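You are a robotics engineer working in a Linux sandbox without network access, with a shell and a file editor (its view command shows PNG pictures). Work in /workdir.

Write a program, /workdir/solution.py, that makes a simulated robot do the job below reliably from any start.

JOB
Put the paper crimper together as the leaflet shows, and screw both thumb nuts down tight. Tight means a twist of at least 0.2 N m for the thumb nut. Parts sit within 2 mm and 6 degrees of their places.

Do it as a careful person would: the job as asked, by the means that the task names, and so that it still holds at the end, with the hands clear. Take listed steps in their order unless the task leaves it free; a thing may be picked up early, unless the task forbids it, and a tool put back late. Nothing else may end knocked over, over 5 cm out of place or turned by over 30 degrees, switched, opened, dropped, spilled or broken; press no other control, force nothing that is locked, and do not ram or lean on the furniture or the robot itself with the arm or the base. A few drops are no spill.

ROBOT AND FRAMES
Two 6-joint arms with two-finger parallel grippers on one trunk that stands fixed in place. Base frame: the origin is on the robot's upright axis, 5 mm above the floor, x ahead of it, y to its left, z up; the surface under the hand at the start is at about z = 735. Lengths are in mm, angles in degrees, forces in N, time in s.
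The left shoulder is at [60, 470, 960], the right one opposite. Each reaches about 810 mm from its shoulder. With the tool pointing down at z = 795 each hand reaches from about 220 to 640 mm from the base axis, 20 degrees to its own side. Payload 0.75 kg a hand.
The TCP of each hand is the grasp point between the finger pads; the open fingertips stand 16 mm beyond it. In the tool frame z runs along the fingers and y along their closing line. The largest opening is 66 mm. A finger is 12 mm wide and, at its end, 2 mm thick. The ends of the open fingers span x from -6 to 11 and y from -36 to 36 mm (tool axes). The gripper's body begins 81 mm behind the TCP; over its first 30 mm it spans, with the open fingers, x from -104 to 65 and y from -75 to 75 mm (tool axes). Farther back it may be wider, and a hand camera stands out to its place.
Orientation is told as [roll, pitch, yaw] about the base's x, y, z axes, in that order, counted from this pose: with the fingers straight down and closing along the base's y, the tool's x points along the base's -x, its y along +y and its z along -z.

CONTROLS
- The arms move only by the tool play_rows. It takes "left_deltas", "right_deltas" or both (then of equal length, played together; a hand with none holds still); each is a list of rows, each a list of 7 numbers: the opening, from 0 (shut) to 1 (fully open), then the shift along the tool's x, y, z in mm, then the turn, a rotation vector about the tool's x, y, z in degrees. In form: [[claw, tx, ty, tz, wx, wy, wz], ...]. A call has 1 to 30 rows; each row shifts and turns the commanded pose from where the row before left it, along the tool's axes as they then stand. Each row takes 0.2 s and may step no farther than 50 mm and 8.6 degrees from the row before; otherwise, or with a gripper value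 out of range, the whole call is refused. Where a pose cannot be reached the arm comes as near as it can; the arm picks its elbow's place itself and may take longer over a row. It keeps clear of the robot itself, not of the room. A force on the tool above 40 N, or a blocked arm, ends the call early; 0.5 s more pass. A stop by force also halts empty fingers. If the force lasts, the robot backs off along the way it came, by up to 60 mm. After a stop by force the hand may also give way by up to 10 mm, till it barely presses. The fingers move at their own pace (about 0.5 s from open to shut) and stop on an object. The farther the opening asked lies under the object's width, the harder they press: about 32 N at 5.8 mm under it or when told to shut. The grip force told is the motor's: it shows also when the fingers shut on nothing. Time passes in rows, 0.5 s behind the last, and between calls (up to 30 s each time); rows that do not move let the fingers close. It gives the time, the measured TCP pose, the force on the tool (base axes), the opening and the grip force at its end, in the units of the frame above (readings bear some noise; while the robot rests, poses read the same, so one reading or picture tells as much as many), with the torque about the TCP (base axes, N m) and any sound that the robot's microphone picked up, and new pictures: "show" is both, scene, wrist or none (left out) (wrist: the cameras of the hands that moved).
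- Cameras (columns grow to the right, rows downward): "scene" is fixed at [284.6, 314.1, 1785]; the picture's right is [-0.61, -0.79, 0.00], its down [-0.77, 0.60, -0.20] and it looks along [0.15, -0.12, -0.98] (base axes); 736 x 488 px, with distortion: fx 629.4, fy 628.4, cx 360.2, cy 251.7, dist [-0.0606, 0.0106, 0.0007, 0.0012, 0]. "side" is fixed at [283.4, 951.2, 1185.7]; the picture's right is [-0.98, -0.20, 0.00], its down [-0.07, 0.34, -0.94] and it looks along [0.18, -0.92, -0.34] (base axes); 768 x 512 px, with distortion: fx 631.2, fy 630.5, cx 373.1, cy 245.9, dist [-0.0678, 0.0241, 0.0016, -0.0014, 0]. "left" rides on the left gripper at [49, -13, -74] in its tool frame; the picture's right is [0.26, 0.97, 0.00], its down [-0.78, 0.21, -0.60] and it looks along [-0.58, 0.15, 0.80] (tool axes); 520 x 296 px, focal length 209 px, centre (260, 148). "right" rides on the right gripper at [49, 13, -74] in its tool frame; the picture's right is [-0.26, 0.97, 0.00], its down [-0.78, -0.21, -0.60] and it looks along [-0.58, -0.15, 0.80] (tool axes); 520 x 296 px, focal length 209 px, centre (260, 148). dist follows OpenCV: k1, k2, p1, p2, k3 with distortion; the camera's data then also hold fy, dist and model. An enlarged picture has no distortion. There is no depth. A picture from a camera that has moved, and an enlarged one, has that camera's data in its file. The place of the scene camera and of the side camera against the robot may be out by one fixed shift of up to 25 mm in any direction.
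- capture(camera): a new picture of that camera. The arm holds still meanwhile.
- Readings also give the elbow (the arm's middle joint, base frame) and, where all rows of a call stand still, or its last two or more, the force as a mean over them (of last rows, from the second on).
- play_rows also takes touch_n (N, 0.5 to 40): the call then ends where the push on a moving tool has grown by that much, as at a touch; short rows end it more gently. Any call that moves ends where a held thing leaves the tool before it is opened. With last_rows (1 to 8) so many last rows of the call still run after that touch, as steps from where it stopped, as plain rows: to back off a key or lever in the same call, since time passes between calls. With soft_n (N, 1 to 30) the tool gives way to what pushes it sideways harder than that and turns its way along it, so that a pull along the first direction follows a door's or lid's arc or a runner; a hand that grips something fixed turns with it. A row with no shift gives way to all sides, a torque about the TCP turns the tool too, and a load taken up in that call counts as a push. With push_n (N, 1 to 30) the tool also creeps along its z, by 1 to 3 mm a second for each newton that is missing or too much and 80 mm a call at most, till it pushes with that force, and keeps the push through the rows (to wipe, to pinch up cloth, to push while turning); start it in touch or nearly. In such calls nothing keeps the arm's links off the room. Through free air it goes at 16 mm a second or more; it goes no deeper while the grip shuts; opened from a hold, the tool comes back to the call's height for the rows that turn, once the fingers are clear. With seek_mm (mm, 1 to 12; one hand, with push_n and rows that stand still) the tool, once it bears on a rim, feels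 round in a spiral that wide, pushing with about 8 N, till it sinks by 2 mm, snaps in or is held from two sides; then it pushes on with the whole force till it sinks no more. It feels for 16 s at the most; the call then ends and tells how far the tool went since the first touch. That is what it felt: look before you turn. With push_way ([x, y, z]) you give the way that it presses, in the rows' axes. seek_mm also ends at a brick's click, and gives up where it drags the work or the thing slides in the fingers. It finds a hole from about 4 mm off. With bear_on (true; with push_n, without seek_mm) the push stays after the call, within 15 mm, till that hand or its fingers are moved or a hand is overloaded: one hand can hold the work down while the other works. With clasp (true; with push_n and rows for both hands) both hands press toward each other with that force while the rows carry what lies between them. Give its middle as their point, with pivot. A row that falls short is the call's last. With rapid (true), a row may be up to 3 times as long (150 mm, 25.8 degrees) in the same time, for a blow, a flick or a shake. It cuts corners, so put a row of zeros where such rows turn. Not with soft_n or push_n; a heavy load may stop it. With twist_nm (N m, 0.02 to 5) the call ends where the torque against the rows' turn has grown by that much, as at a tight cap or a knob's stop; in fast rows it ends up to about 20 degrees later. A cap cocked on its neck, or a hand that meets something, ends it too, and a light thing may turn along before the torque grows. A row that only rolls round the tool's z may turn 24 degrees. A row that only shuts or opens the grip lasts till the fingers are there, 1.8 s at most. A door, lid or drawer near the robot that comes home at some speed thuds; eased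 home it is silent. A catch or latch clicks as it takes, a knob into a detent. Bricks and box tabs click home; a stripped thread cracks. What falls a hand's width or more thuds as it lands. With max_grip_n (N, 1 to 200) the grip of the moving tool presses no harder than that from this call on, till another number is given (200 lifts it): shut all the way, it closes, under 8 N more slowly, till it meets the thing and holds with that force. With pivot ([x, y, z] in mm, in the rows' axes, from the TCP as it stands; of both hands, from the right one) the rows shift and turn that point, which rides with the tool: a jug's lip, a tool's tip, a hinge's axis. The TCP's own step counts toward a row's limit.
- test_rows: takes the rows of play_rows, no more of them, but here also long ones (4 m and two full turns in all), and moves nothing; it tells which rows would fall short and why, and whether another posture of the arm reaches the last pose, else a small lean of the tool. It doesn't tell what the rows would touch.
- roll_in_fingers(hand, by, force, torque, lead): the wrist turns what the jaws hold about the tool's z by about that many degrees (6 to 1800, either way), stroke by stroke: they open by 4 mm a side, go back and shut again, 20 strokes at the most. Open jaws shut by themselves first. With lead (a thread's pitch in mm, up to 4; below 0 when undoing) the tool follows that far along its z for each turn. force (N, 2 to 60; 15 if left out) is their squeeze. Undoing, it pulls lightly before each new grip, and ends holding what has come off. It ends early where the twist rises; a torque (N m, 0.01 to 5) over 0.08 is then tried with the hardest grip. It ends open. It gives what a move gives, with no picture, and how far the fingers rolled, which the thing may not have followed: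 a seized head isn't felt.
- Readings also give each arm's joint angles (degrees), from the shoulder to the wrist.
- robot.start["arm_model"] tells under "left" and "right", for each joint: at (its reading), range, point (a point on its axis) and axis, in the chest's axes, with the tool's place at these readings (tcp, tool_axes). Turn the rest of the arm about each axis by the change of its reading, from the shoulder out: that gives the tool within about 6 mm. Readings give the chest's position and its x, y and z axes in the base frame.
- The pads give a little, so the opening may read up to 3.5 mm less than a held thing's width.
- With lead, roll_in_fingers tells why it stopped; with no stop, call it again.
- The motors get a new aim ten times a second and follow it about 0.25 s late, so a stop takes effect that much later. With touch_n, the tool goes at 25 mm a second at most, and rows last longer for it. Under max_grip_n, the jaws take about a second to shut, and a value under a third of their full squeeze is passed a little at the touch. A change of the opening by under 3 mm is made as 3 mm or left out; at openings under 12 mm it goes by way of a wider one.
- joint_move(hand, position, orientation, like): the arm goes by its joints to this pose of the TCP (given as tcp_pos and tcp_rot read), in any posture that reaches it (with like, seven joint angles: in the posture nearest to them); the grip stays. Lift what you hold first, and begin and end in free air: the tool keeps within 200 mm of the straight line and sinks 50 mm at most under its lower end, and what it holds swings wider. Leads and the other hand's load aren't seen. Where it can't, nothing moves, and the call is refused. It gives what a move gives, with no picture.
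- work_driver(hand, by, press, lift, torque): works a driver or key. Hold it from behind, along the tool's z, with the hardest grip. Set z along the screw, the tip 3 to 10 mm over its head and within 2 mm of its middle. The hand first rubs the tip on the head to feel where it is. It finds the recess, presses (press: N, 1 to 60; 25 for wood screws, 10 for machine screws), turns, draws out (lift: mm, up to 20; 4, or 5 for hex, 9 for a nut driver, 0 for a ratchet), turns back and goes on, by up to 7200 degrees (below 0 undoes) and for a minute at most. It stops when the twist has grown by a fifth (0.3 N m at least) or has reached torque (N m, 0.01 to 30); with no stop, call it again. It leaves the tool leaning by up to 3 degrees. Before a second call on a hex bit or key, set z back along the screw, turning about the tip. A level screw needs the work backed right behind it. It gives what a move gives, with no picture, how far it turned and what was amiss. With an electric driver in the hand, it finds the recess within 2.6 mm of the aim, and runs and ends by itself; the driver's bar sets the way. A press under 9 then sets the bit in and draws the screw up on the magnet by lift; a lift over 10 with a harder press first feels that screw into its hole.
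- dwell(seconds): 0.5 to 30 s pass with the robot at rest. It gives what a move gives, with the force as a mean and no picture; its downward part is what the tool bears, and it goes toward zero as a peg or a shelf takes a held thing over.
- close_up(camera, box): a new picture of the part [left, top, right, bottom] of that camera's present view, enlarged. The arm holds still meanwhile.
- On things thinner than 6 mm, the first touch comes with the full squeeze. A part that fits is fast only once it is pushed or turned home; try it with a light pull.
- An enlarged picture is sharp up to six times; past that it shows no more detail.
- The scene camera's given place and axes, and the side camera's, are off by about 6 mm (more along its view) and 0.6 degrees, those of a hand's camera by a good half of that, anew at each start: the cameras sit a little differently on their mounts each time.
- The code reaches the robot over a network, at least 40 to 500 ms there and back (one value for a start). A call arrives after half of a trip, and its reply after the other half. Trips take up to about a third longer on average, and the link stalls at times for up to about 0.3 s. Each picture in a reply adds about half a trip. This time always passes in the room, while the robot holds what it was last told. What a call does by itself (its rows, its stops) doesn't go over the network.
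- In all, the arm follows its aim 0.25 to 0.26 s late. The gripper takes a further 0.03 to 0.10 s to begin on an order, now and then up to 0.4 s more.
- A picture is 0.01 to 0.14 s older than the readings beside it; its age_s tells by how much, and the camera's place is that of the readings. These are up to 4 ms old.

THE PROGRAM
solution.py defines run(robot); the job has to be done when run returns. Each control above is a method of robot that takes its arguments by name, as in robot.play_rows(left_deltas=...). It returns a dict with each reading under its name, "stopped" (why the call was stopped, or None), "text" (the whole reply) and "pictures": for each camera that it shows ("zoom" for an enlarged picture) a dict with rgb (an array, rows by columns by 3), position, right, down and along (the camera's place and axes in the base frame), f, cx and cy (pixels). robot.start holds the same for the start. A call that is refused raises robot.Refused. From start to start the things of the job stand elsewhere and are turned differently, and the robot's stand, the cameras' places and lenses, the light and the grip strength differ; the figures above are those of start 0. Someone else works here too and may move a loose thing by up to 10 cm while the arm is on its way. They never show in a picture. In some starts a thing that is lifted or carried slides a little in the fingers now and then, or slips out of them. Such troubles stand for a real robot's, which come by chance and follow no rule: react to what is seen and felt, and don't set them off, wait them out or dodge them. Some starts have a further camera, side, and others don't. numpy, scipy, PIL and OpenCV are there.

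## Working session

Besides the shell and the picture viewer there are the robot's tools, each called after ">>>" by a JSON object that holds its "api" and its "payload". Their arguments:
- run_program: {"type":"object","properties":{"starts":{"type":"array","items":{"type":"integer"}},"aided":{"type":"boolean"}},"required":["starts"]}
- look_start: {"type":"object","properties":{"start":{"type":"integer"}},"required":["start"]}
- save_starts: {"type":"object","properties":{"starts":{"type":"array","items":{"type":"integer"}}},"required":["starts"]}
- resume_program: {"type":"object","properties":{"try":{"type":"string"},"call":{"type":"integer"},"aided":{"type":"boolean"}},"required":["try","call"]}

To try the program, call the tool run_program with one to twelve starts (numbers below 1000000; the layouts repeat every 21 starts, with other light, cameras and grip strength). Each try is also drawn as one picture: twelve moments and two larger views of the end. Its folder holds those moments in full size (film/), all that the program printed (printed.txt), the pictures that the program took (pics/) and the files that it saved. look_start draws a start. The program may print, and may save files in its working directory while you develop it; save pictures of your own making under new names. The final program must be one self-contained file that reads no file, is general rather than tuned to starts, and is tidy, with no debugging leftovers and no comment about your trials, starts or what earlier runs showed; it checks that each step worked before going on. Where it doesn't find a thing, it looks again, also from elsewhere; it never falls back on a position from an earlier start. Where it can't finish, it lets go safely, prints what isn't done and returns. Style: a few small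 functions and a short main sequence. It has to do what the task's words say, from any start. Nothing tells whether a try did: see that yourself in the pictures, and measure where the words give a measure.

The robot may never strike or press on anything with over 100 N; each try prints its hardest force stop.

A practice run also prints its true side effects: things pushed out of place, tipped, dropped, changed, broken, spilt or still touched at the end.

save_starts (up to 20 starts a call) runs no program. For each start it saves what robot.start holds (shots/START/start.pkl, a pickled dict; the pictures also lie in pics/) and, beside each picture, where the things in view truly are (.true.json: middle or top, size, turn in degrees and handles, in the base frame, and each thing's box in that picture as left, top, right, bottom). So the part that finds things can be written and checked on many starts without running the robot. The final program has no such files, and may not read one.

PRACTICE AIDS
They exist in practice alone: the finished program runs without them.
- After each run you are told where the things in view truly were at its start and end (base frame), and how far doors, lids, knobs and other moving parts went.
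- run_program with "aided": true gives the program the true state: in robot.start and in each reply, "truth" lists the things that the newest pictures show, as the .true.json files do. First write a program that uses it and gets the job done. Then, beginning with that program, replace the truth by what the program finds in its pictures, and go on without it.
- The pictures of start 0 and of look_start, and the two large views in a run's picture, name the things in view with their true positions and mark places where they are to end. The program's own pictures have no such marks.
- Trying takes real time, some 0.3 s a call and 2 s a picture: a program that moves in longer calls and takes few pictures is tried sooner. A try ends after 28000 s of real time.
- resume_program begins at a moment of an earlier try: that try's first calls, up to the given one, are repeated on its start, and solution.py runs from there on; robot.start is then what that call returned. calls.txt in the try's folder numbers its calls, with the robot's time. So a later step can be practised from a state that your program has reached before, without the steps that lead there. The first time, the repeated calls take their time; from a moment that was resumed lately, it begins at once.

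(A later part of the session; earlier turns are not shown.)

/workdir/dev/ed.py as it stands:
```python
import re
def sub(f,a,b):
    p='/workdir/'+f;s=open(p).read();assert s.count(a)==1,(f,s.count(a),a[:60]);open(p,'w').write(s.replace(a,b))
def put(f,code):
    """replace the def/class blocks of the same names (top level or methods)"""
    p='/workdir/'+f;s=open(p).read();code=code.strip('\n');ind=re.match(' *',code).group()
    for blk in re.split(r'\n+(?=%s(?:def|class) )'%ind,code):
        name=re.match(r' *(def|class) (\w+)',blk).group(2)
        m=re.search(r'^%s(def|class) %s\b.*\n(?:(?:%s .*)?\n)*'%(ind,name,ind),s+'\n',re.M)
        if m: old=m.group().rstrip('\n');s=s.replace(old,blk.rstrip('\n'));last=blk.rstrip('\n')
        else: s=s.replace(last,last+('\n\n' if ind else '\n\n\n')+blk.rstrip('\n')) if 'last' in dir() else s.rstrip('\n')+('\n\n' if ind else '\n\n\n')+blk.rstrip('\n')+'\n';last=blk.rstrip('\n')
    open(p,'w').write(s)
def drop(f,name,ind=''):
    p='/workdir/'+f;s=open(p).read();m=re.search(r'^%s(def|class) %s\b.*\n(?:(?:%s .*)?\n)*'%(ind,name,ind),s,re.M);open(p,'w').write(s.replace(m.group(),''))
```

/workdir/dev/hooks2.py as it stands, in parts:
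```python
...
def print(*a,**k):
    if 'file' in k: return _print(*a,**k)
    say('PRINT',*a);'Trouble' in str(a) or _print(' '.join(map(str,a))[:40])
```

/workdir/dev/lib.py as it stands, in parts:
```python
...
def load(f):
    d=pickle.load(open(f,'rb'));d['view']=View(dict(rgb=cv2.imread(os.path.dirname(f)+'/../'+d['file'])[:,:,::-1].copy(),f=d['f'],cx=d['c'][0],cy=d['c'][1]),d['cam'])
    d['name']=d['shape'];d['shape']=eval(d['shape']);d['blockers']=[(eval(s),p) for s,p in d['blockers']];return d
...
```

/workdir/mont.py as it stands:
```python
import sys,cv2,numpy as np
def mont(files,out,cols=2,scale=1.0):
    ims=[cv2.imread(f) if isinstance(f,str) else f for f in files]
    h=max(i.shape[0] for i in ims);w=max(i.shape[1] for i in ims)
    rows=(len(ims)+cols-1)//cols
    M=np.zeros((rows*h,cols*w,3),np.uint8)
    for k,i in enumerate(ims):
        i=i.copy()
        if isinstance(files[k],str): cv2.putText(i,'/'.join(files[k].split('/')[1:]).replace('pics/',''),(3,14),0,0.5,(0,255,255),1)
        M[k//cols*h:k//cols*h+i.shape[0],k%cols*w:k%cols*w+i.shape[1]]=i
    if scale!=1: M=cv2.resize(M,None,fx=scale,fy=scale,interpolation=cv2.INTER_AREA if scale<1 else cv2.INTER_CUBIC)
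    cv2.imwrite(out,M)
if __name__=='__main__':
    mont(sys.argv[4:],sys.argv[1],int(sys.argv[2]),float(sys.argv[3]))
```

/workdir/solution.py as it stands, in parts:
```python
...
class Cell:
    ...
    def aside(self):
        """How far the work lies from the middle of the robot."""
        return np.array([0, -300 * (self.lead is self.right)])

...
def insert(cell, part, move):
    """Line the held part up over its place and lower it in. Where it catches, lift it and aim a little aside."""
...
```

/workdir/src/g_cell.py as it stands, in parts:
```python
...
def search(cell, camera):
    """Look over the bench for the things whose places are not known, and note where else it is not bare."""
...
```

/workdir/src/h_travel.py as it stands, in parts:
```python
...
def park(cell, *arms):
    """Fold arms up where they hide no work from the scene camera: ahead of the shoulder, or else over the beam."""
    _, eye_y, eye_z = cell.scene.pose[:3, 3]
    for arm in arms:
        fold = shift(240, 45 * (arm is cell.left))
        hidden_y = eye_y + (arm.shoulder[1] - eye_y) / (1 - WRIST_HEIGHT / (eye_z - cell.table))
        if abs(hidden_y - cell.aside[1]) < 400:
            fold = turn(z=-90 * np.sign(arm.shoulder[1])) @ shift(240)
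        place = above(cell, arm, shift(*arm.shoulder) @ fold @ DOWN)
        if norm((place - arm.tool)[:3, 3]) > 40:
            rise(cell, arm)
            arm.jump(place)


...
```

>>> {"api": "run_program", "payload": {"starts": [401,402,403,404,405,406,407,408,409,410,411,412]}}

```text
start 401: the program ran to its end; ended at 1613 s after 936 calls; force stops 0; side effects: none; picture: runs/071_start401/film.png
truly, at the start (base frame, mm): crimper frame middle [543.0, 294.0, 793.0], turned -116.0 degrees; drive roller middle [583.0, 78.0, 766.0], turned 90.0 degrees; upper roller middle [517.0, 84.0, 766.0], turned -88.0 degrees; bearing block middle [470.0, -113.0, 750.0], turned 106.0 degrees; bearing block middle [468.0, 158.0, 743.0], turned -16.0 degrees; top plate middle [450.0, 75.0, 758.0], turned -86.0 degrees; thumb nut middle [480.0, -185.0, 742.0], turned -153.0 degrees; thumb nut middle [303.0, -15.0, 742.0], turned 113.0 degrees; crimper parts board middle [527.0, 15.0, 753.0], turned -86.0 degrees
truly, at the end (base frame, mm): crimper frame middle [545.0, 428.0, 793.0], turned -110.0 degrees; drive roller middle [541.0, 418.0, 781.0], turned 160.0 degrees; upper roller middle [544.0, 427.0, 810.0], turned -20.0 degrees; bearing block middle [558.0, 465.0, 823.0], turned -110.0 degrees; bearing block middle [531.0, 390.0, 823.0], turned 70.0 degrees; top plate middle [545.0, 428.0, 836.0], turned -110.0 degrees; thumb nut middle [541.0, 472.0, 848.0], turned -66.0 degrees; thumb nut middle [549.0, 384.0, 848.0], turned 134.0 degrees
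Trouble: the left arm stopped: stopped in row 8 (left hand): the held thing left the tool; the commanded pose is now the measured one
Trouble: the left arm stopped: stopped in row 9 (left hand): the held thing left the tool; the commanded pose is now the measured one
A thumb nut is down, with 0.41 N m at the wrist.
A thumb nut is down, with 0.38 N m at the wrist.
The crimper is assembled and both thumb nuts are tight.

start 402: the program ran to its end; ended at 2023 s after 1007 calls; force stops 0; side effects: none; picture: runs/071_start402/film.png
truly, at the start (base frame, mm): crimper frame middle [489.0, 314.0, 803.0], turned -77.0 degrees; drive roller middle [544.0, 117.0, 776.0], turned 102.0 degrees; upper roller middle [478.0, 115.0, 776.0], turned -86.0 degrees; bearing block middle [591.0, 119.0, 760.0], turned -178.0 degrees; bearing block middle [561.0, -156.0, 752.0], turned -40.0 degrees; top plate middle [412.0, 97.0, 768.0], turned -79.0 degrees; thumb nut middle [439.0, -158.0, 752.0], turned 33.0 degrees; thumb nut middle [567.0, 22.0, 760.0], turned -113.0 degrees; crimper parts board middle [496.0, 47.0, 763.0], turned -79.0 degrees
truly, at the end (base frame, mm): crimper frame middle [489.0, 314.0, 803.0], turned -77.0 degrees; drive roller middle [492.0, 303.0, 791.0], turned -167.0 degrees; upper roller middle [490.0, 313.0, 820.0], turned -167.0 degrees; bearing block middle [498.0, 275.0, 833.0], turned 103.0 degrees; bearing block middle [480.0, 352.0, 833.0], turned 103.0 degrees; top plate middle [490.0, 314.0, 846.0], turned -77.0 degrees; thumb nut middle [461.0, 349.0, 858.0], turned 78.0 degrees; thumb nut middle [517.0, 279.0, 858.0], turned -153.0 degrees; crimper parts board middle [496.0, 47.0, 763.0], turned -79.0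 degrees; crimper leaflet middle [745.0, 332.0, 877.0], turned -89.0 degrees
A thumb nut is down, with 0.37 N m at the wrist.
A thumb nut is down, with 0.37 N m at the wrist.
The crimper is assembled and both thumb nuts are tight.

start 403: the program ran to its end; ended at 1650 s after 964 calls; force stops 0; side effects: none; picture: runs/071_start403/film.png
truly, at the start (base frame, mm): crimper frame middle [490.0, 194.0, 790.0], turned -89.0 degrees; drive roller middle [594.0, 7.0, 763.0], turned 95.0 degrees; upper roller middle [528.0, 9.0, 763.0], turned -78.0 degrees; bearing block middle [255.0, -48.0, 739.0], turned 8.0 degrees; bearing block middle [506.0, -255.0, 739.0], turned 68.0 degrees; top plate middle [461.0, -4.0, 755.0], turned -83.0 degrees; thumb nut middle [377.0, -184.0, 739.0], turned 113.0 degrees; thumb nut middle [451.0, -309.0, 739.0], turned -140.0 degrees; crimper parts board middle [542.0, -60.0, 750.0], turned -83.0 degrees
truly, at the end (base frame, mm): crimper frame middle [490.0, 194.0, 790.0], turned -89.0 degrees; drive roller middle [490.0, 185.0, 778.0], turned -179.0 degrees; upper roller middle [490.0, 195.0, 807.0], turned -179.0 degrees; bearing block middle [490.0, 155.0, 820.0], turned -89.0 degrees; bearing block middle [489.0, 235.0, 820.0], turned -89.0 degrees; top plate middle [490.0, 195.0, 833.0], turned -89.0 degrees; thumb nut middle [510.0, 155.0, 845.0], turned 161.0 degrees; thumb nut middle [470.0, 234.0, 845.0], turned -65.0 degrees
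Trouble: the bearing block is not where it was expected
A thumb nut is down, with 0.38 N m at the wrist.
A thumb nut is down, with 0.43 N m at the wrist.
The crimper is assembled and both thumb nuts are tight.

start 404: the program ran to its end; ended at 1470 s after 908 calls; force stops 0; side effects: none; picture: runs/071_start404/film.png
truly, at the start (base frame, mm): crimper frame middle [455.0, 253.0, 793.0], turned -67.0 degrees; drive roller middle [562.0, 43.0, 766.0], turned 98.0 degrees; upper roller middle [496.0, 43.0, 766.0], turned -78.0 degrees; bearing block middle [509.0, -235.0, 742.0], turned 153.0 degrees; bearing block middle [302.0, -220.0, 742.0], turned -154.0 degrees; top plate middle [430.0, 28.0, 758.0], turned -81.0 degrees; thumb nut middle [565.0, -117.0, 750.0], turned 110.0 degrees; thumb nut middle [502.0, -94.0, 750.0], turned -179.0 degrees; crimper parts board middle [512.0, -25.0, 753.0], turned -81.0 degrees; crimper leaflet middle [770.0, 225.0, 866.0], turned -90.0 degrees
truly, at the end (base frame, mm): crimper frame middle [455.0, 252.0, 793.0], turned -67.0 degrees; drive roller middle [459.0, 243.0, 781.0], turned -157.0 degrees; upper roller middle [455.0, 253.0, 810.0], turned -157.0 degrees; bearing block middle [470.0, 216.0, 823.0], turned -67.0 degrees; bearing block middle [440.0, 289.0, 823.0], turned -67.0 degrees; top plate middle [454.0, 253.0, 836.0], turned -67.0 degrees; thumb nut middle [422.0, 282.0, 848.0], turned -164.0 degrees; thumb nut middle [488.0, 223.0, 848.0], turned -127.0 degrees
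A thumb nut is down, with 0.37 N m at the wrist.
A thumb nut is down, with 0.36 N m at the wrist.
The crimper is assembled and both thumb nuts are tight.

start 405: the program ran to its end; ended at 1629 s after 923 calls; force stops 0; side effects: none; picture: runs/071_start405/film.png
truly, at the start (base frame, mm): crimper frame middle [471.0, 233.0, 794.0], turned -98.0 degrees; drive roller middle [563.0, 47.0, 767.0], turned 89.0 degrees; upper roller middle [497.0, 57.0, 767.0], turned -95.0 degrees; bearing block middle [337.0, -28.0, 743.0], turned -165.0 degrees; bearing block middle [415.0, -163.0, 744.0], turned 141.0 degrees; top plate middle [429.0, 51.0, 759.0], turned -89.0 degrees; thumb nut middle [620.0, -218.0, 743.0], turned -85.0 degrees; thumb nut middle [622.0, -85.0, 746.0], turned 76.0 degrees; crimper parts board middle [503.0, -13.0, 754.0], turned -89.0 degrees
truly, at the end (base frame, mm): crimper frame middle [470.0, 233.0, 794.0], turned -98.0 degrees; drive roller middle [469.0, 223.0, 782.0], turned 172.0 degrees; upper roller middle [471.0, 232.0, 811.0], turned 172.0 degrees; bearing block middle [465.0, 193.0, 824.0], turned -98.0 degrees; bearing block middle [476.0, 272.0, 824.0], turned -98.0 degrees; top plate middle [470.0, 233.0, 837.0], turned -98.0 degrees; thumb nut middle [457.0, 275.0, 849.0], turned 7.0 degrees; thumb nut middle [484.0, 191.0, 849.0], turned -46.0 degrees
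A thumb nut is down, with 0.34 N m at the wrist.
A thumb nut is down, with 0.32 N m at the wrist.
The crimper is assembled and both thumb nuts are tight.

start 406: the program ran to its end; ended at 1549 s after 951 calls; force stops 0; side effects: none; picture: runs/071_start406/film.png
truly, at the start (base frame, mm): crimper frame middle [530.0, 258.0, 797.0], turned -77.0 degrees; drive roller middle [571.0, 22.0, 770.0], turned 90.0 degrees; upper roller middle [505.0, 29.0, 770.0], turned -82.0 degrees; bearing block middle [442.0, -254.0, 746.0], turned 5.0 degrees; bearing block middle [289.0, 52.0, 746.0], turned 157.0 degrees; top plate middle [437.0, 21.0, 762.0], turned -87.0 degrees; thumb nut middle [598.0, 130.0, 746.0], turned -100.0 degrees; thumb nut middle [590.0, -221.0, 746.0], turned 54.0 degrees; crimper parts board middle [514.0, -40.0, 757.0], turned -87.0 degrees
truly, at the end (base frame, mm): crimper frame middle [521.0, 294.0, 797.0], turned -81.0 degrees; drive roller middle [523.0, 285.0, 785.0], turned -171.0 degrees; upper roller middle [522.0, 295.0, 814.0], turned -171.0 degrees; bearing block middle [515.0, 334.0, 827.0], turned 99.0 degrees; bearing block middle [528.0, 255.0, 827.0], turned -81.0 degrees; top plate middle [521.0, 295.0, 840.0], turned -81.0 degrees; thumb nut middle [547.0, 258.0, 852.0], turned -98.0 degrees; thumb nut middle [496.0, 331.0, 852.0], turned 137.0 degrees
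Trouble: the thumb nut is not where it was expected
A thumb nut is down, with 0.38 N m at the wrist.
A thumb nut is down, with 0.37 N m at the wrist.
The crimper is assembled and both thumb nuts are tight.

start 407: the program ran to its end; ended at 1708 s after 1058 calls; force stops 0; side effects: none; picture: runs/071_start407/film.png
truly, at the start (base frame, mm): crimper frame middle [556.0, 181.0, 800.0], turned -57.0 degrees; drive roller middle [612.0, -57.0, 773.0], turned 92.0 degrees; upper roller middle [547.0, -51.0, 773.0], turned -90.0 degrees; bearing block middle [394.0, -17.0, 749.0], turned -83.0 degrees; bearing block middle [690.0, -182.0, 751.0], turned 94.0 degrees; top plate middle [479.0, -61.0, 765.0], turned -86.0 degrees; thumb nut middle [569.0, -176.0, 757.0], turned 120.0 degrees; thumb nut middle [265.0, -90.0, 749.0], turned 34.0 degrees; crimper parts board middle [557.0, -120.0, 760.0], turned -86.0 degrees
truly, at the end (base frame, mm): crimper frame middle [495.0, 215.0, 800.0], turned -58.0 degrees; drive roller middle [500.0, 206.0, 788.0], turned -148.0 degrees; upper roller middle [495.0, 215.0, 817.0], turned -148.0 degrees; bearing block middle [516.0, 181.0, 830.0], turned -58.0 degrees; bearing block middle [474.0, 249.0, 830.0], turned -58.0 degrees; top plate middle [494.0, 215.0, 843.0], turned -58.0 degrees; thumb nut middle [532.0, 191.0, 855.0], turned -162.0 degrees; thumb nut middle [457.0, 239.0, 855.0], turned -48.0 degrees
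Trouble: the bearing block is not where it was expected
A thumb nut is down, with 0.41 N m at the wrist.
A thumb nut is down, with 0.39 N m at the wrist.
The crimper is assembled and both thumb nuts are tight.

start 408: the program ran to its end; ended at 2129 s after 1013 calls; force stops 0; side effects: none; picture: runs/071_start408/film.png
truly, at the start (base frame, mm): crimper frame middle [533.0, 260.0, 794.0], turned -94.0 degrees; drive roller middle [594.0, 80.0, 767.0], turned 95.0 degrees; upper roller middle [528.0, 83.0, 767.0], turned -86.0 degrees; bearing block middle [638.0, -45.0, 751.0], turned 63.0 degrees; bearing block middle [436.0, -107.0, 746.0], turned 36.0 degrees; top plate middle [461.0, 69.0, 759.0], turned -83.0 degrees; thumb nut middle [548.0, -167.0, 743.0], turned 178.0 degrees; thumb nut middle [384.0, 105.0, 743.0], turned -142.0 degrees; crimper parts board middle [542.0, 14.0, 755.0], turned -83.0 degrees
truly, at the end (base frame, mm): crimper frame middle [531.0, 259.0, 794.0], turned -95.0 degrees; drive roller middle [530.0, 249.0, 782.0], turned 175.0 degrees; upper roller middle [532.0, 259.0, 811.0], turned 175.0 degrees; bearing block middle [528.0, 220.0, 825.0], turned -95.0 degrees; bearing block middle [535.0, 299.0, 825.0], turned 85.0 degrees; top plate middle [531.0, 259.0, 837.0], turned -95.0 degrees; thumb nut middle [516.0, 301.0, 849.0], turned -140.0 degrees; thumb nut middle [547.0, 218.0, 849.0], turned -147.0 degrees
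Trouble: the bearing block is not where it was expected
A thumb nut is down, with 0.38 N m at the wrist.
A thumb nut is down, with 0.36 N m at the wrist.
The crimper is assembled and both thumb nuts are tight.

start 409: the program ran to its end; ended at 2613 s after 1344 calls; force stops 0; side effects: none; picture: runs/071_start409/film.png
truly, at the start (base frame, mm): crimper frame middle [574.0, -343.0, 805.0], turned -145.0 degrees; drive roller middle [485.0, -514.0, 778.0], turned 44.0 degrees; upper roller middle [445.0, -462.0, 778.0], turned -129.0 degrees; bearing block middle [347.0, -634.0, 763.0], turned -156.0 degrees; bearing block middle [274.0, -286.0, 755.0], turned 21.0 degrees; top plate middle [392.0, -419.0, 770.0], turned -133.0 degrees; thumb nut middle [218.0, -632.0, 754.0], turned 135.0 degrees; thumb nut middle [198.0, -585.0, 754.0], turned -65.0 degrees; crimper parts board middle [401.0, -516.0, 766.0], turned -133.0 degrees
truly, at the end (base frame, mm): crimper frame middle [573.0, -343.0, 805.0], turned -144.0 degrees; drive roller middle [564.0, -349.0, 793.0], turned -54.0 degrees; upper roller middle [572.0, -343.0, 823.0], turned 126.0 degrees; bearing block middle [605.0, -319.0, 836.0], turned 36.0 degrees; bearing block middle [540.0, -366.0, 836.0], turned 36.0 degrees; top plate middle [573.0, -343.0, 848.0], turned -144.0 degrees; thumb nut middle [594.0, -304.0, 860.0], turned -21.0 degrees; thumb nut middle [552.0, -382.0, 860.0], turned 123.0 degrees; crimper parts board middle [402.0, -517.0, 766.0], turned -133.0 degrees; crimper leaflet middle [727.0, -520.0, 879.0], turned -131.0 degrees
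Trouble: the bearing block is not where it was expected
Trouble: the bearing block is not where it was expected
Trouble: the bearing block is not where it was expected
Trouble: the bearing block is not where it was expected
Trouble: the bearing block is not where it was expected
Trouble: the bearing block is not where it was expected
Trouble: the bearing block is not where it was expected
Trouble: the bearing block is not where it was expected
A thumb nut is down, with 0.28 N m at the wrist.
A thumb nut is down, with 0.29 N m at the wrist.
The crimper is assembled and both thumb nuts are tight.

start 410: the program ran to its end; ended at 1644 s after 975 calls; force stops 0; side effects: none; picture: runs/071_start410/film.png
truly, at the start (base frame, mm): crimper frame middle [495.0, 152.0, 800.0], turned -100.0 degrees; drive roller middle [553.0, -32.0, 773.0], turned 93.0 degrees; upper roller middle [487.0, -25.0, 773.0], turned -86.0 degrees; bearing block middle [331.0, -281.0, 749.0], turned 177.0 degrees; bearing block middle [579.0, -155.0, 757.0], turned -170.0 degrees; top plate middle [420.0, -35.0, 765.0], turned -86.0 degrees; thumb nut middle [474.0, -160.0, 757.0], turned 97.0 degrees; thumb nut middle [555.0, -211.0, 757.0], turned -56.0 degrees; crimper parts board middle [497.0, -95.0, 760.0], turned -86.0 degrees
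truly, at the end (base frame, mm): crimper frame middle [482.0, 177.0, 800.0], turned -98.0 degrees; drive roller middle [481.0, 167.0, 788.0], turned 172.0 degrees; upper roller middle [483.0, 177.0, 817.0], turned 172.0 degrees; bearing block middle [488.0, 217.0, 830.0], turned -98.0 degrees; bearing block middle [476.0, 138.0, 830.0], turned -98.0 degrees; top plate middle [482.0, 177.0, 843.0], turned -98.0 degrees; thumb nut middle [495.0, 135.0, 855.0], turned 145.0 degrees; thumb nut middle [469.0, 219.0, 855.0], turned 2.0 degrees
A thumb nut is down, with 0.37 N m at the wrist.
A thumb nut is down, with 0.38 N m at the wrist.
The crimper is assembled and both thumb nuts are tight.

start 411: the program ran to its end; ended at 1522 s after 986 calls; force stops 0; side effects: none; picture: runs/071_start411/film.png
truly, at the start (base frame, mm): crimper frame middle [564.0, 242.0, 798.0], turned -87.0 degrees; drive roller middle [589.0, 40.0, 771.0], turned 95.0 degrees; upper roller middle [523.0, 42.0, 771.0], turned -86.0 degrees; bearing block middle [605.0, -47.0, 755.0], turned -57.0 degrees; bearing block middle [425.0, -123.0, 748.0], turned 104.0 degrees; top plate middle [456.0, 28.0, 763.0], turned -83.0 degrees; thumb nut middle [345.0, -219.0, 747.0], turned -143.0 degrees; thumb nut middle [477.0, -256.0, 747.0], turned 18.0 degrees; crimper parts board middle [537.0, -27.0, 758.0], turned -83.0 degrees
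truly, at the end (base frame, mm): crimper frame middle [533.0, 291.0, 798.0], turned -83.0 degrees; drive roller middle [534.0, 281.0, 786.0], turned -173.0 degrees; upper roller middle [533.0, 292.0, 815.0], turned -173.0 degrees; bearing block middle [528.0, 331.0, 828.0], turned -83.0 degrees; top plate middle [533.0, 291.0, 841.0], turned -83.0 degrees; thumb nut middle [509.0, 328.0, 853.0], turned -85.0 degrees; thumb nut middle [556.0, 253.0, 853.0], turned 69.0 degrees
A thumb nut is down, with 0.34 N m at the wrist.
A thumb nut is down, with 0.34 N m at the wrist.
The crimper is assembled and both thumb nuts are tight.

start 412: the program ran to its end; ended at 1940 s after 1029 calls; force stops 0; side effects: none; picture: runs/071_start412/film.png
truly, at the start (base frame, mm): crimper frame middle [522.0, 234.0, 789.0], turned -90.0 degrees; drive roller middle [634.0, -20.0, 762.0], turned 82.0 degrees; upper roller middle [570.0, -5.0, 762.0], turned -86.0 degrees; bearing block middle [485.0, 104.0, 738.0], turned -159.0 degrees; bearing block middle [394.0, -78.0, 738.0], turned -129.0 degrees; top plate middle [502.0, -4.0, 754.0], turned -94.0 degrees; thumb nut middle [548.0, -197.0, 746.0], turned 150.0 degrees; thumb nut middle [637.0, 214.0, 738.0], turned 56.0 degrees; crimper parts board middle [570.0, -75.0, 750.0], turned -94.0 degrees
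truly, at the end (base frame, mm): crimper frame middle [493.0, 352.0, 789.0], turned -89.0 degrees; drive roller middle [492.0, 342.0, 777.0], turned -179.0 degrees; upper roller middle [493.0, 352.0, 806.0], turned -179.0 degrees; bearing block middle [493.0, 312.0, 819.0], turned -89.0 degrees; bearing block middle [492.0, 391.0, 819.0], turned -89.0 degrees; top plate middle [492.0, 351.0, 832.0], turned -89.0 degrees; thumb nut middle [473.0, 391.0, 844.0], turned -136.0 degrees; thumb nut middle [512.0, 312.0, 844.0], turned 63.0 degrees
A thumb nut is down, with 0.40 N m at the wrist.
A thumb nut is down, with 0.38 N m at the wrist.
The crimper is assembled and both thumb nuts are tight.
```

View /workdir/runs/071_start409/film.png

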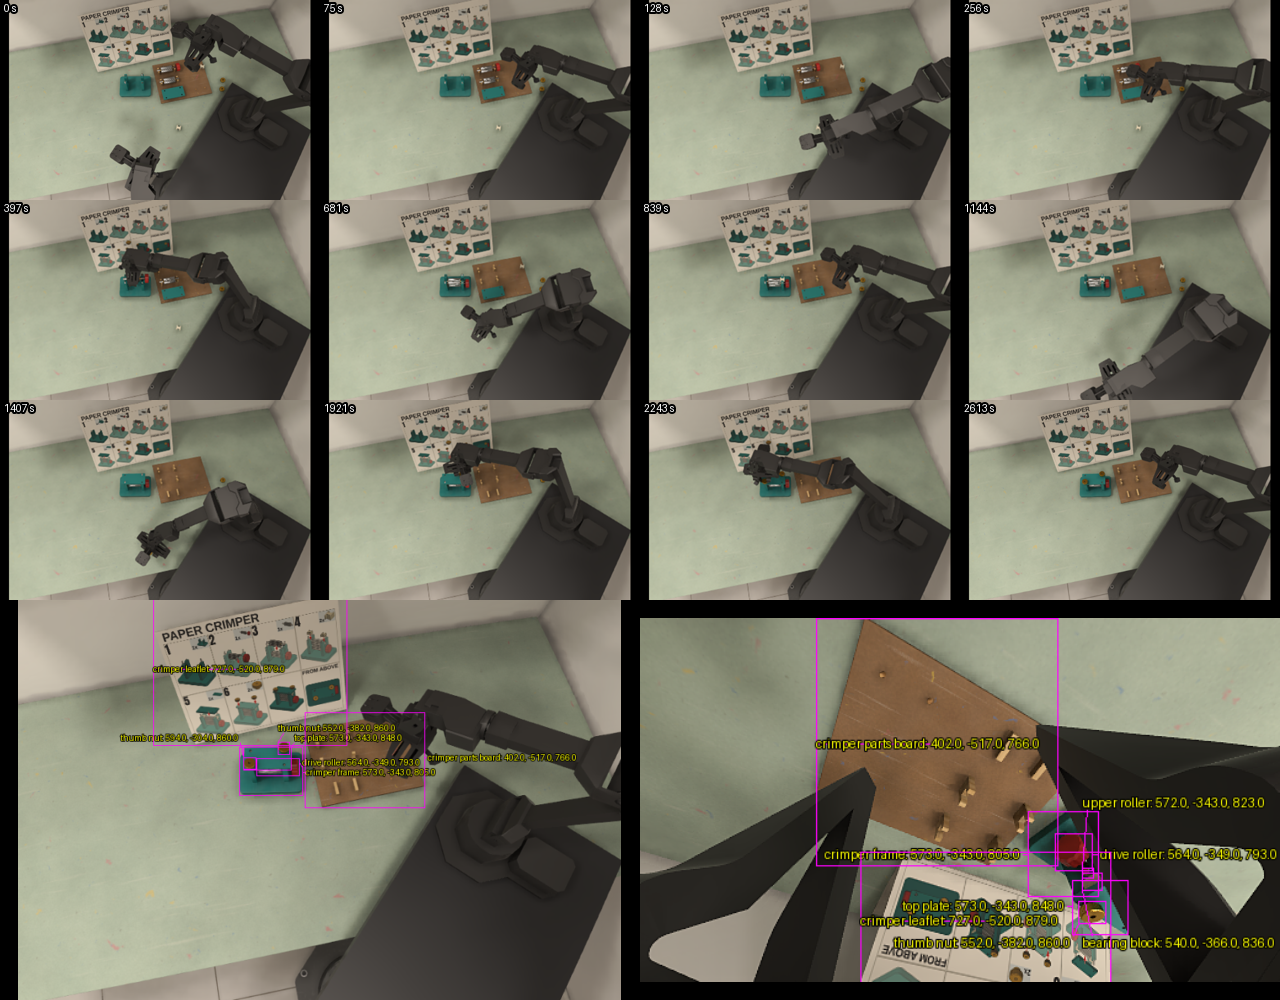

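View /workdir/runs/071_start411/film.png

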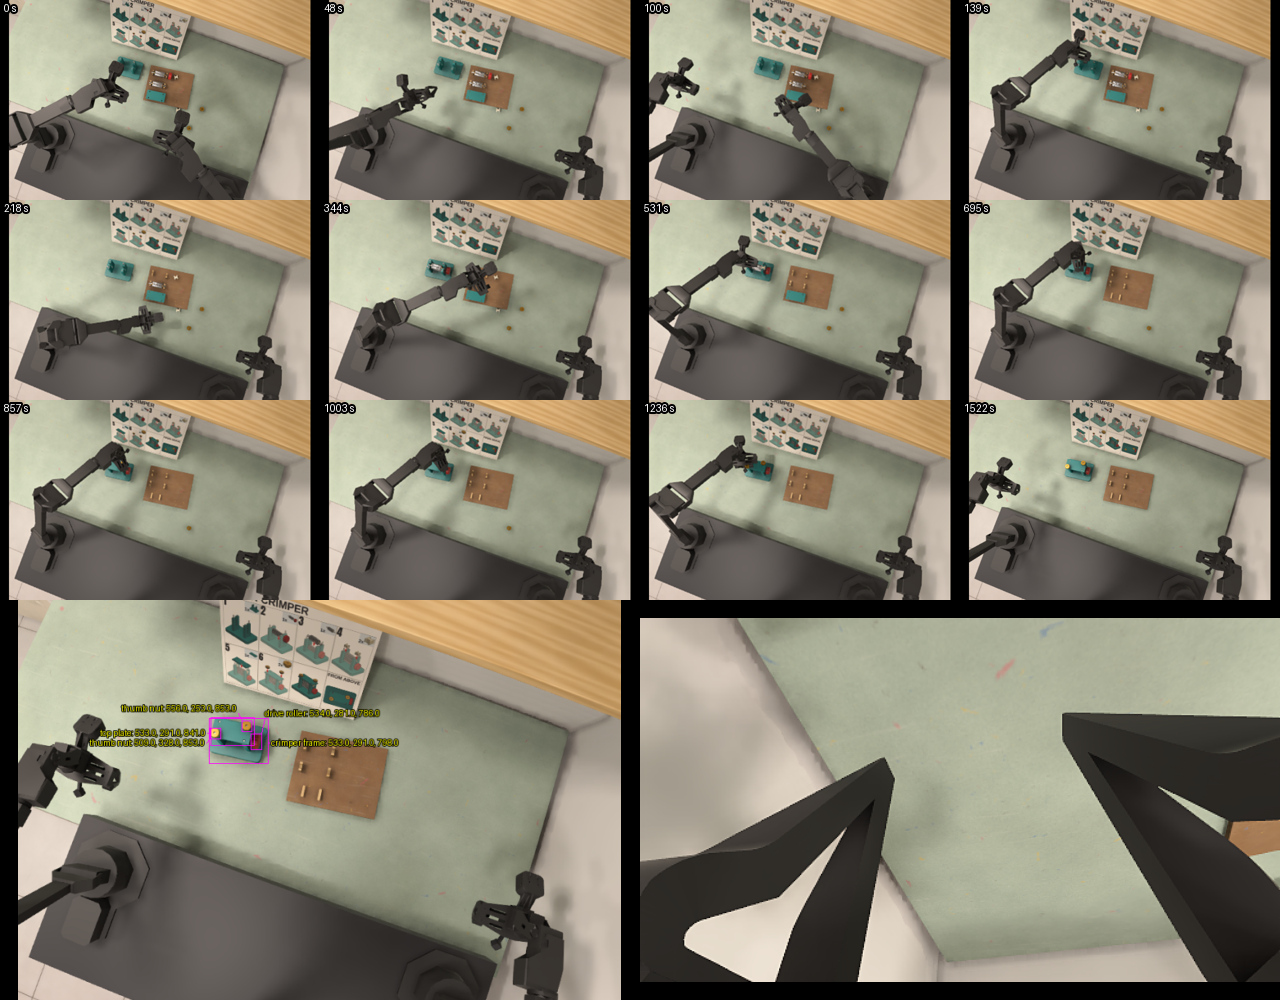

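```bash
cd /workdir; ls runs/071_start409/ runs/071_start409/film; ls runs/071_start409/pics | wc -l; cat runs/071_start409/pics/003_zoom.json; ls runs/071_start409/pics | tail -3; cat dev/x_r2.py; cat build.py
```

```text
runs/071_start409/:
calls.txt
film
film.png
pics
printed.txt
solution.py

runs/071_start409/film:
00_0s.png
01_75s.png
02_128s.png
03_256s.png
04_397s.png
05_681s.png
06_839s.png
07_1144s.png
08_1407s.png
09_1921s.png
10_2243s.png
11_2613s.png
1078
{"position": [252.3, 501.8, 1030.4], "right": [-0.2552, 0.9669, 0.0033], "down": [0.7902, 0.2066, 0.5769], "along": [0.5571, 0.1498, -0.8168], "f": 449.4, "cx": 283.6, "cy": 187.8, "age_s": 0.035}994_zoom.png
996_zoom.json
996_zoom.png
def run(robot):
    n=os.getcwd().split('start')[-1];run_,call,step,end=_RES[n]
    cell=restore(robot,f'/workdir/runs/{run_}_start{n}/state_{call}.pkl')
    to_do=list(JOB)[step:end]
    while to_do and persist(cell,*JOB[to_do[0]]): to_do.pop(0)
    recover(cell);print('left',to_do)
_RES={'387':('058',825,7,9)}
import glob,sys
def source():
    return '\n\n\n'.join(open(f).read().strip('\n') for f in sorted(glob.glob('/workdir/src/*.py')))+'\n'
if __name__=='__main__':
    s=source()
    if 'final' not in sys.argv: s+='\n'+open('/workdir/dev/hooks.py').read().replace("exec(open('/workdir/dev/hooks2.py').read())",open('/workdir/dev/hooks2.py').read()+''.join(open(f).read() for f in sys.argv[1:]))
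    compile(s,'solution.py','exec');open('/workdir/solution.py','w').write(s)
```

```bash
cd /workdir; python - <<'E'
import json,glob,cv2,numpy as np,re
from mont import mont
def pics(r):
    T={int(l.split()[0]):l.split()[1] for l in open(f'runs/{r}/calls.txt') if l.split()[0].isdigit()}
    return [(n,T.get(n),json.load(open(f'runs/{r}/pics/{n:03d}_zoom.json'))) for n in sorted(int(re.findall(r'(\d+)_zoom',f)[0]) for f in glob.glob(f'runs/{r}/pics/*_zoom.json'))]
def im(r,n,t):
    a=cv2.imread(f'runs/{r}/pics/{n:03d}_zoom.png');a=cv2.resize(a,(520,340));cv2.putText(a,f'{r[-3:]} {n} {t}',(4,16),0,.55,(0,255,255));return a
P=pics('071_start409');S=[(n,t,j) for n,t,j in P if j['position'][2]>1400 and j['f']<900];print([(n,t) for n,t,_ in S],S[0][2]['position'])
out=[im('071_start409',*S[4][:2])]
Q=[(n,t) for n,t,j in pics('071_start411') if t and 590<float(t)<700 and np.hypot(j['position'][0]-533,j['position'][1]-291)<150];print(Q)
out+=[im('071_start411',*q) for q in Q[::max(len(Q)//5,1)][:5]]
mont(out,'v/a.png',3)
E
```

```text
[(8, '10.2'), (210, '359.0'), (338, '598.1'), (365, '665.9'), (458, '833.9'), (500, '903.6'), (541, '970.4'), (579, '1031.3'), (619, '1096.7'), (659, '1164.8'), (1414, None)] [247.7, -68.1, 1759.5]
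[(417, '590.7'), (419, '594.1'), (424, '606.4'), (447, '648.6'), (450, '652.4'), (452, '654.4'), (455, '658.8'), (457, '663.1'), (459, '664.7'), (463, '669.0')]
```

View /workdir/v/a.png

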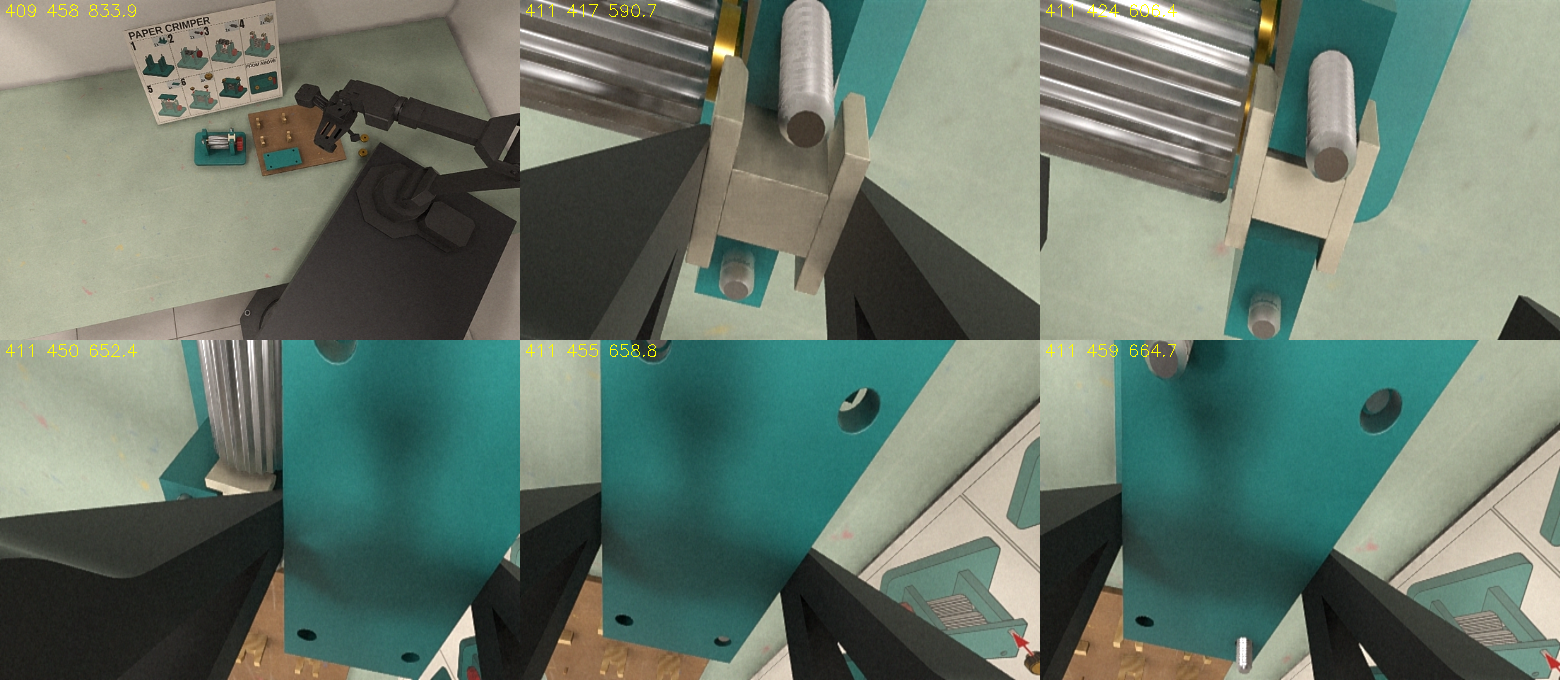

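```bash
cd /workdir; python - <<'E'
import json,glob,cv2,numpy as np,re
from mont import mont
r='071_start411'
T={int(l.split()[0]):float(l.split()[1]) for l in open(f'runs/{r}/calls.txt') if l.split()[0].isdigit()}
N=[n for n in sorted(int(re.findall(r'(\d+)_zoom',f)[0]) for f in glob.glob(f'runs/{r}/pics/*_zoom.json')) if 535<T.get(n,0)<650]
print([(n,T[n]) for n in N])
pick=[max(n for n in N if T[n]<553),min(n for n in N if T[n]>585),447]
mont([cv2.resize(cv2.imread(f'runs/{r}/pics/{n:03d}_zoom.png'),(480,300)) for n in pick],'v/a.png',3)
E
grep -E "STROKE" runs/070_start2015/log.txt | cut -c1-220 | head -10; grep -n -A12 "def stroke" dev/hooks*.py | cut -c1-260 | head -20
```

```text
[(382, 539.6), (392, 555.7), (396, 562.2), (400, 567.9), (406, 576.5), (410, 580.7), (412, 583.0), (413, 584.8), (417, 590.7), (419, 594.1), (424, 606.4), (428, 610.2), (432, 619.2), (436, 626.4), (443, 641.1), (447, 648.6)]
[537] STROKE 20 4 3 3 7 4 9 7 6 1 9 2 12 6 11 7 4 grip 25.3 dz [-0.4 -0.3  0.3 -1.6 -1.7 -1.6 -1.8 -1.8 -1.6 -1.7 -1.8 -2.  -1.9 -2.1 -1.9 -2.2] trim [-0.1  0.1]
[558] STROKE 20 3 6 9 1 6 2 5 2 5 9 7 9 10 10 8 6 grip 25.0 dz [-0.4 -0.2 -0.3 -0.4 -0.3 -0.6 -0.6 -0.6 -0.4 -0.6 -0.7 -0.8 -0.9 -1.  -1.  -0.9] trim [-0.1  0.1]
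[583] STROKE 20 1 3 0 3 3 2 2 4 7 4 8 12 8 9 0 10 grip 25.0 dz [-0.4 -0.5 -0.3 -0.6 -0.7 -0.6 -0.7 -0.7 -0.8 -0.6 -0.8 -1.  -1.  -1.2 -0.9 -1.2] trim [-0.2  0.1]
[604] STROKE 20 3 6 9 6 3 8 0 11 6 5 3 6 6 10 10 4 grip 25.0 dz [-0.4 -0.6 -0.7 -0.7 -0.8 -0.8 -1.1 -0.9 -1.  -0.9 -0.9 -1.1 -1.2 -1.3 -1.4 -1.4] trim [-0.2  0.1]
[625] STROKE 20 4 5 6 6 7 11 6 9 6 7 2 5 1 6 0 9 grip 24.9 dz [-0.4 -0.5 -0.9 -0.7 -0.6 -1.  -0.9 -0.7 -0.8 -0.7 -1.  -0.8 -0.9 -1.  -1.1 -1.1] trim [-0.2  0.1]
[648] STROKE 20 2 4 4 7 10 1 7 2 0 9 10 6 10 12 7 8 grip 24.8 dz [ 0.1 -0.2 -0.1 -0.2 -0.3 -0.4 -0.2 -0.3 -0.3 -0.6 -0.3 -0.3 -0.6 -0.8 -0.6 -0.8] trim [-0.  -0.1]
[669] STROKE 20 6 7 5 2 5 7 5 6 11 10 9 5 8 9 11 27 grip 25.2 dz [-0.5 -0.4 -0.5 -0.6 -0.5 -0.7 -0.8 -0.9 -0.5 -0.6 -0.8 -0.6 -0.8 -0.8 -0.8 -0.8] trim [-0.  -0.1]
[695] STROKE 3 9 20 25 37 37 32 20 25 21 16 20 12 11 29 32 29 grip 25.0 dz [-0.2 -0.2 -0.3 -0.2 -0.3 -0.3 -0.5 -0.5 -0.5 -0.6 -0.6 -0.6 -0.7 -0.5 -0.5 -0.5] trim [ 0.1 -0.6]
[719] STROKE 3 19 13 12 15 29 40 33 26 31 23 17 19 6 11 26 35 grip 24.7 dz [-0.2 -0.3 -0.2 -0.4 -0.2 -0.4 -0.3 -0.3 -0.  -0.2 -0.4 -0.3 -0.2 -0.7 -0.5 -0.4] trim [ 0.2 -0.5]
[810] STROKE 20 3 9 13 2 1 3 6 8 10 2 5 5 1 6 1 9 grip 24.6 dz [ 0.1  0.1 -0.2 -0.2 -0.2 -0.3 -0.4 -0.5 -0.4 -0.3 -0.6 -0.6 -0.6 -0.7 -0.9 -0.9] trim [ 0.1 -0.1]
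dev/hooks2.py:41:def stroke(arm,step,*a):
dev/hooks2.py-42-    _TW.clear();_Z[:]=[arm.tool[2,3]]
dev/hooks2.py-43-    try: return _stroke(arm,step,*a)
dev/hooks2.py-44-    finally: say('STROKE',step,*_TW,'grip',_TRUTH.get('grip'),'dz',np.array(_Z[1:])-_Z[0],'trim',arm.trim[1:3])
dev/hooks2.py-45-_print=print
dev/hooks2.py-46-def print(*a,**k):
dev/hooks2.py-47-    if 'file' in k: return _print(*a,**k)
dev/hooks2.py-48-    say('PRINT',*a);'Trouble' in str(a) or _print(' '.join(map(str,a))[:40])
```

View /workdir/v/a.png

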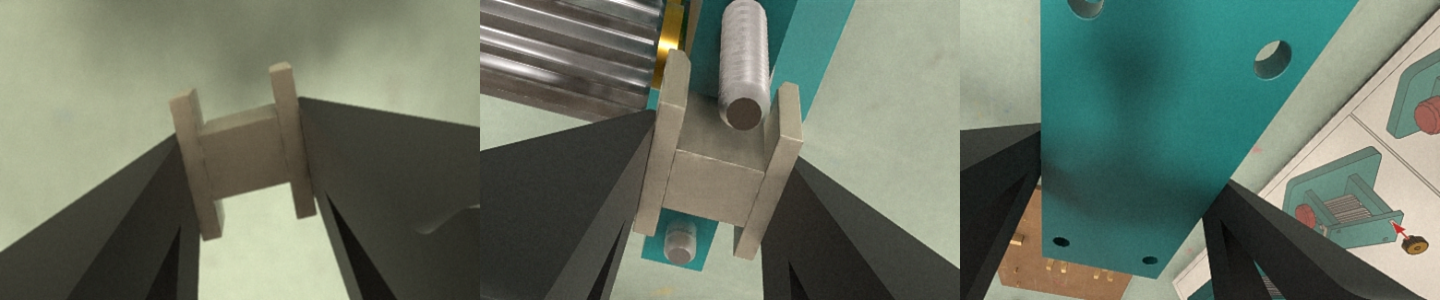

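```bash
cd /workdir; python - <<'E'
import json,glob,cv2,numpy as np,re,collections
from mont import mont
r='071_start411'
T={int(l.split()[0]):float(l.split()[1]) for l in open(f'runs/{r}/calls.txt') if l.split()[0].isdigit()}
N=[n for n in sorted(int(re.findall(r'(\d+)_zoom',f)[0]) for f in glob.glob(f'runs/{r}/pics/*_zoom.json')) if 400<T.get(n,0)<505 and np.hypot(*(np.array(json.load(open(f'runs/{r}/pics/{n:03d}_zoom.json'))['position'][:2])-(533,291)))<160]
print([(n,T[n]) for n in N])
mont([cv2.resize(cv2.imread(f'runs/{r}/pics/{n:03d}_zoom.png'),(480,300)) for n in (N[-1],412)],'v/a.png',2)
B=collections.defaultdict(list);F=[]
for f in glob.glob('runs/0[4-7]*/log.txt'):
    for l in open(f):
        m=re.search(r'STROKE (\d+) ([-\d ]+) grip ([\d.]+)',l)
        if not m: continue
        v=np.array(m[2].split(),float)
        if m[1]=='20' and len(v)==16 and v.max()<18: F.append(v.mean())
        if m[1]=='3' and len(v)>=3:
            c=np.convolve(v,np.ones(3)/3,'valid').max()
            if c>=27: B[int(float(m[3])//2*2)].append((c,v.max()))
print('free',np.percentile(F,(5,50,95,100)).round(1))
for k in sorted(B): print(k,len(B[k]),np.percentile(B[k],(5,50),axis=0).round(1).T.tolist())
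E
```

```text
[(297, 401.7), (345, 483.8), (347, 488.4), (348, 488.4), (351, 495.5), (353, 497.2), (357, 503.4)]
free [ 3.6  5.5  7.2 10.1]
0 13 [[35.6, 37.0], [37.6, 43.0]]
18 10 [[27.3, 29.0], [28.9, 31.5]]
20 19 [[27.3, 29.7], [31.9, 33.0]]
22 35 [[27.2, 29.3], [30.0, 33.0]]
24 53 [[28.5, 32.7], [31.0, 36.0]]
26 26 [[30.5, 35.3], [34.0, 39.0]]
28 22 [[32.0, 36.3], [36.0, 41.5]]
30 27 [[34.4, 37.3], [37.0, 42.0]]
32 255 [[36.0, 38.7], [39.0, 44.0]]
```

View /workdir/v/a.png

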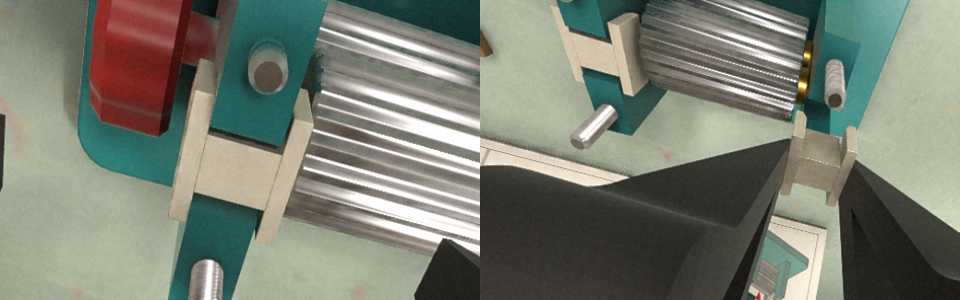

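```bash
cd /workdir; diff -rq src bak/src_070; cmp solution.py bak/final_071.py; python - <<'E'
import sys;sys.path.insert(0,'dev')
from ed import sub
sub('src/h_travel.py','if abs(hidden_y - cell.aside[1]) < 400:','if abs(hidden_y) < 400 or arm is cell.lead is cell.right:')
E
python build.py final; diff solution.py bak/final_071.py; cp solution.py bak/final_072.py; cp -r src bak/src_072; awk 'length>120' solution.py; ls runs | tail -3
```

```text
862c862
<         if abs(hidden_y) < 400 or arm is cell.lead is cell.right:
---
>         if abs(hidden_y - cell.aside[1]) < 400:
071_start410
071_start411
071_start412
```

```bash
cd /workdir; cmp solution.py bak/final_072.py && echo same
```

```text
same
```

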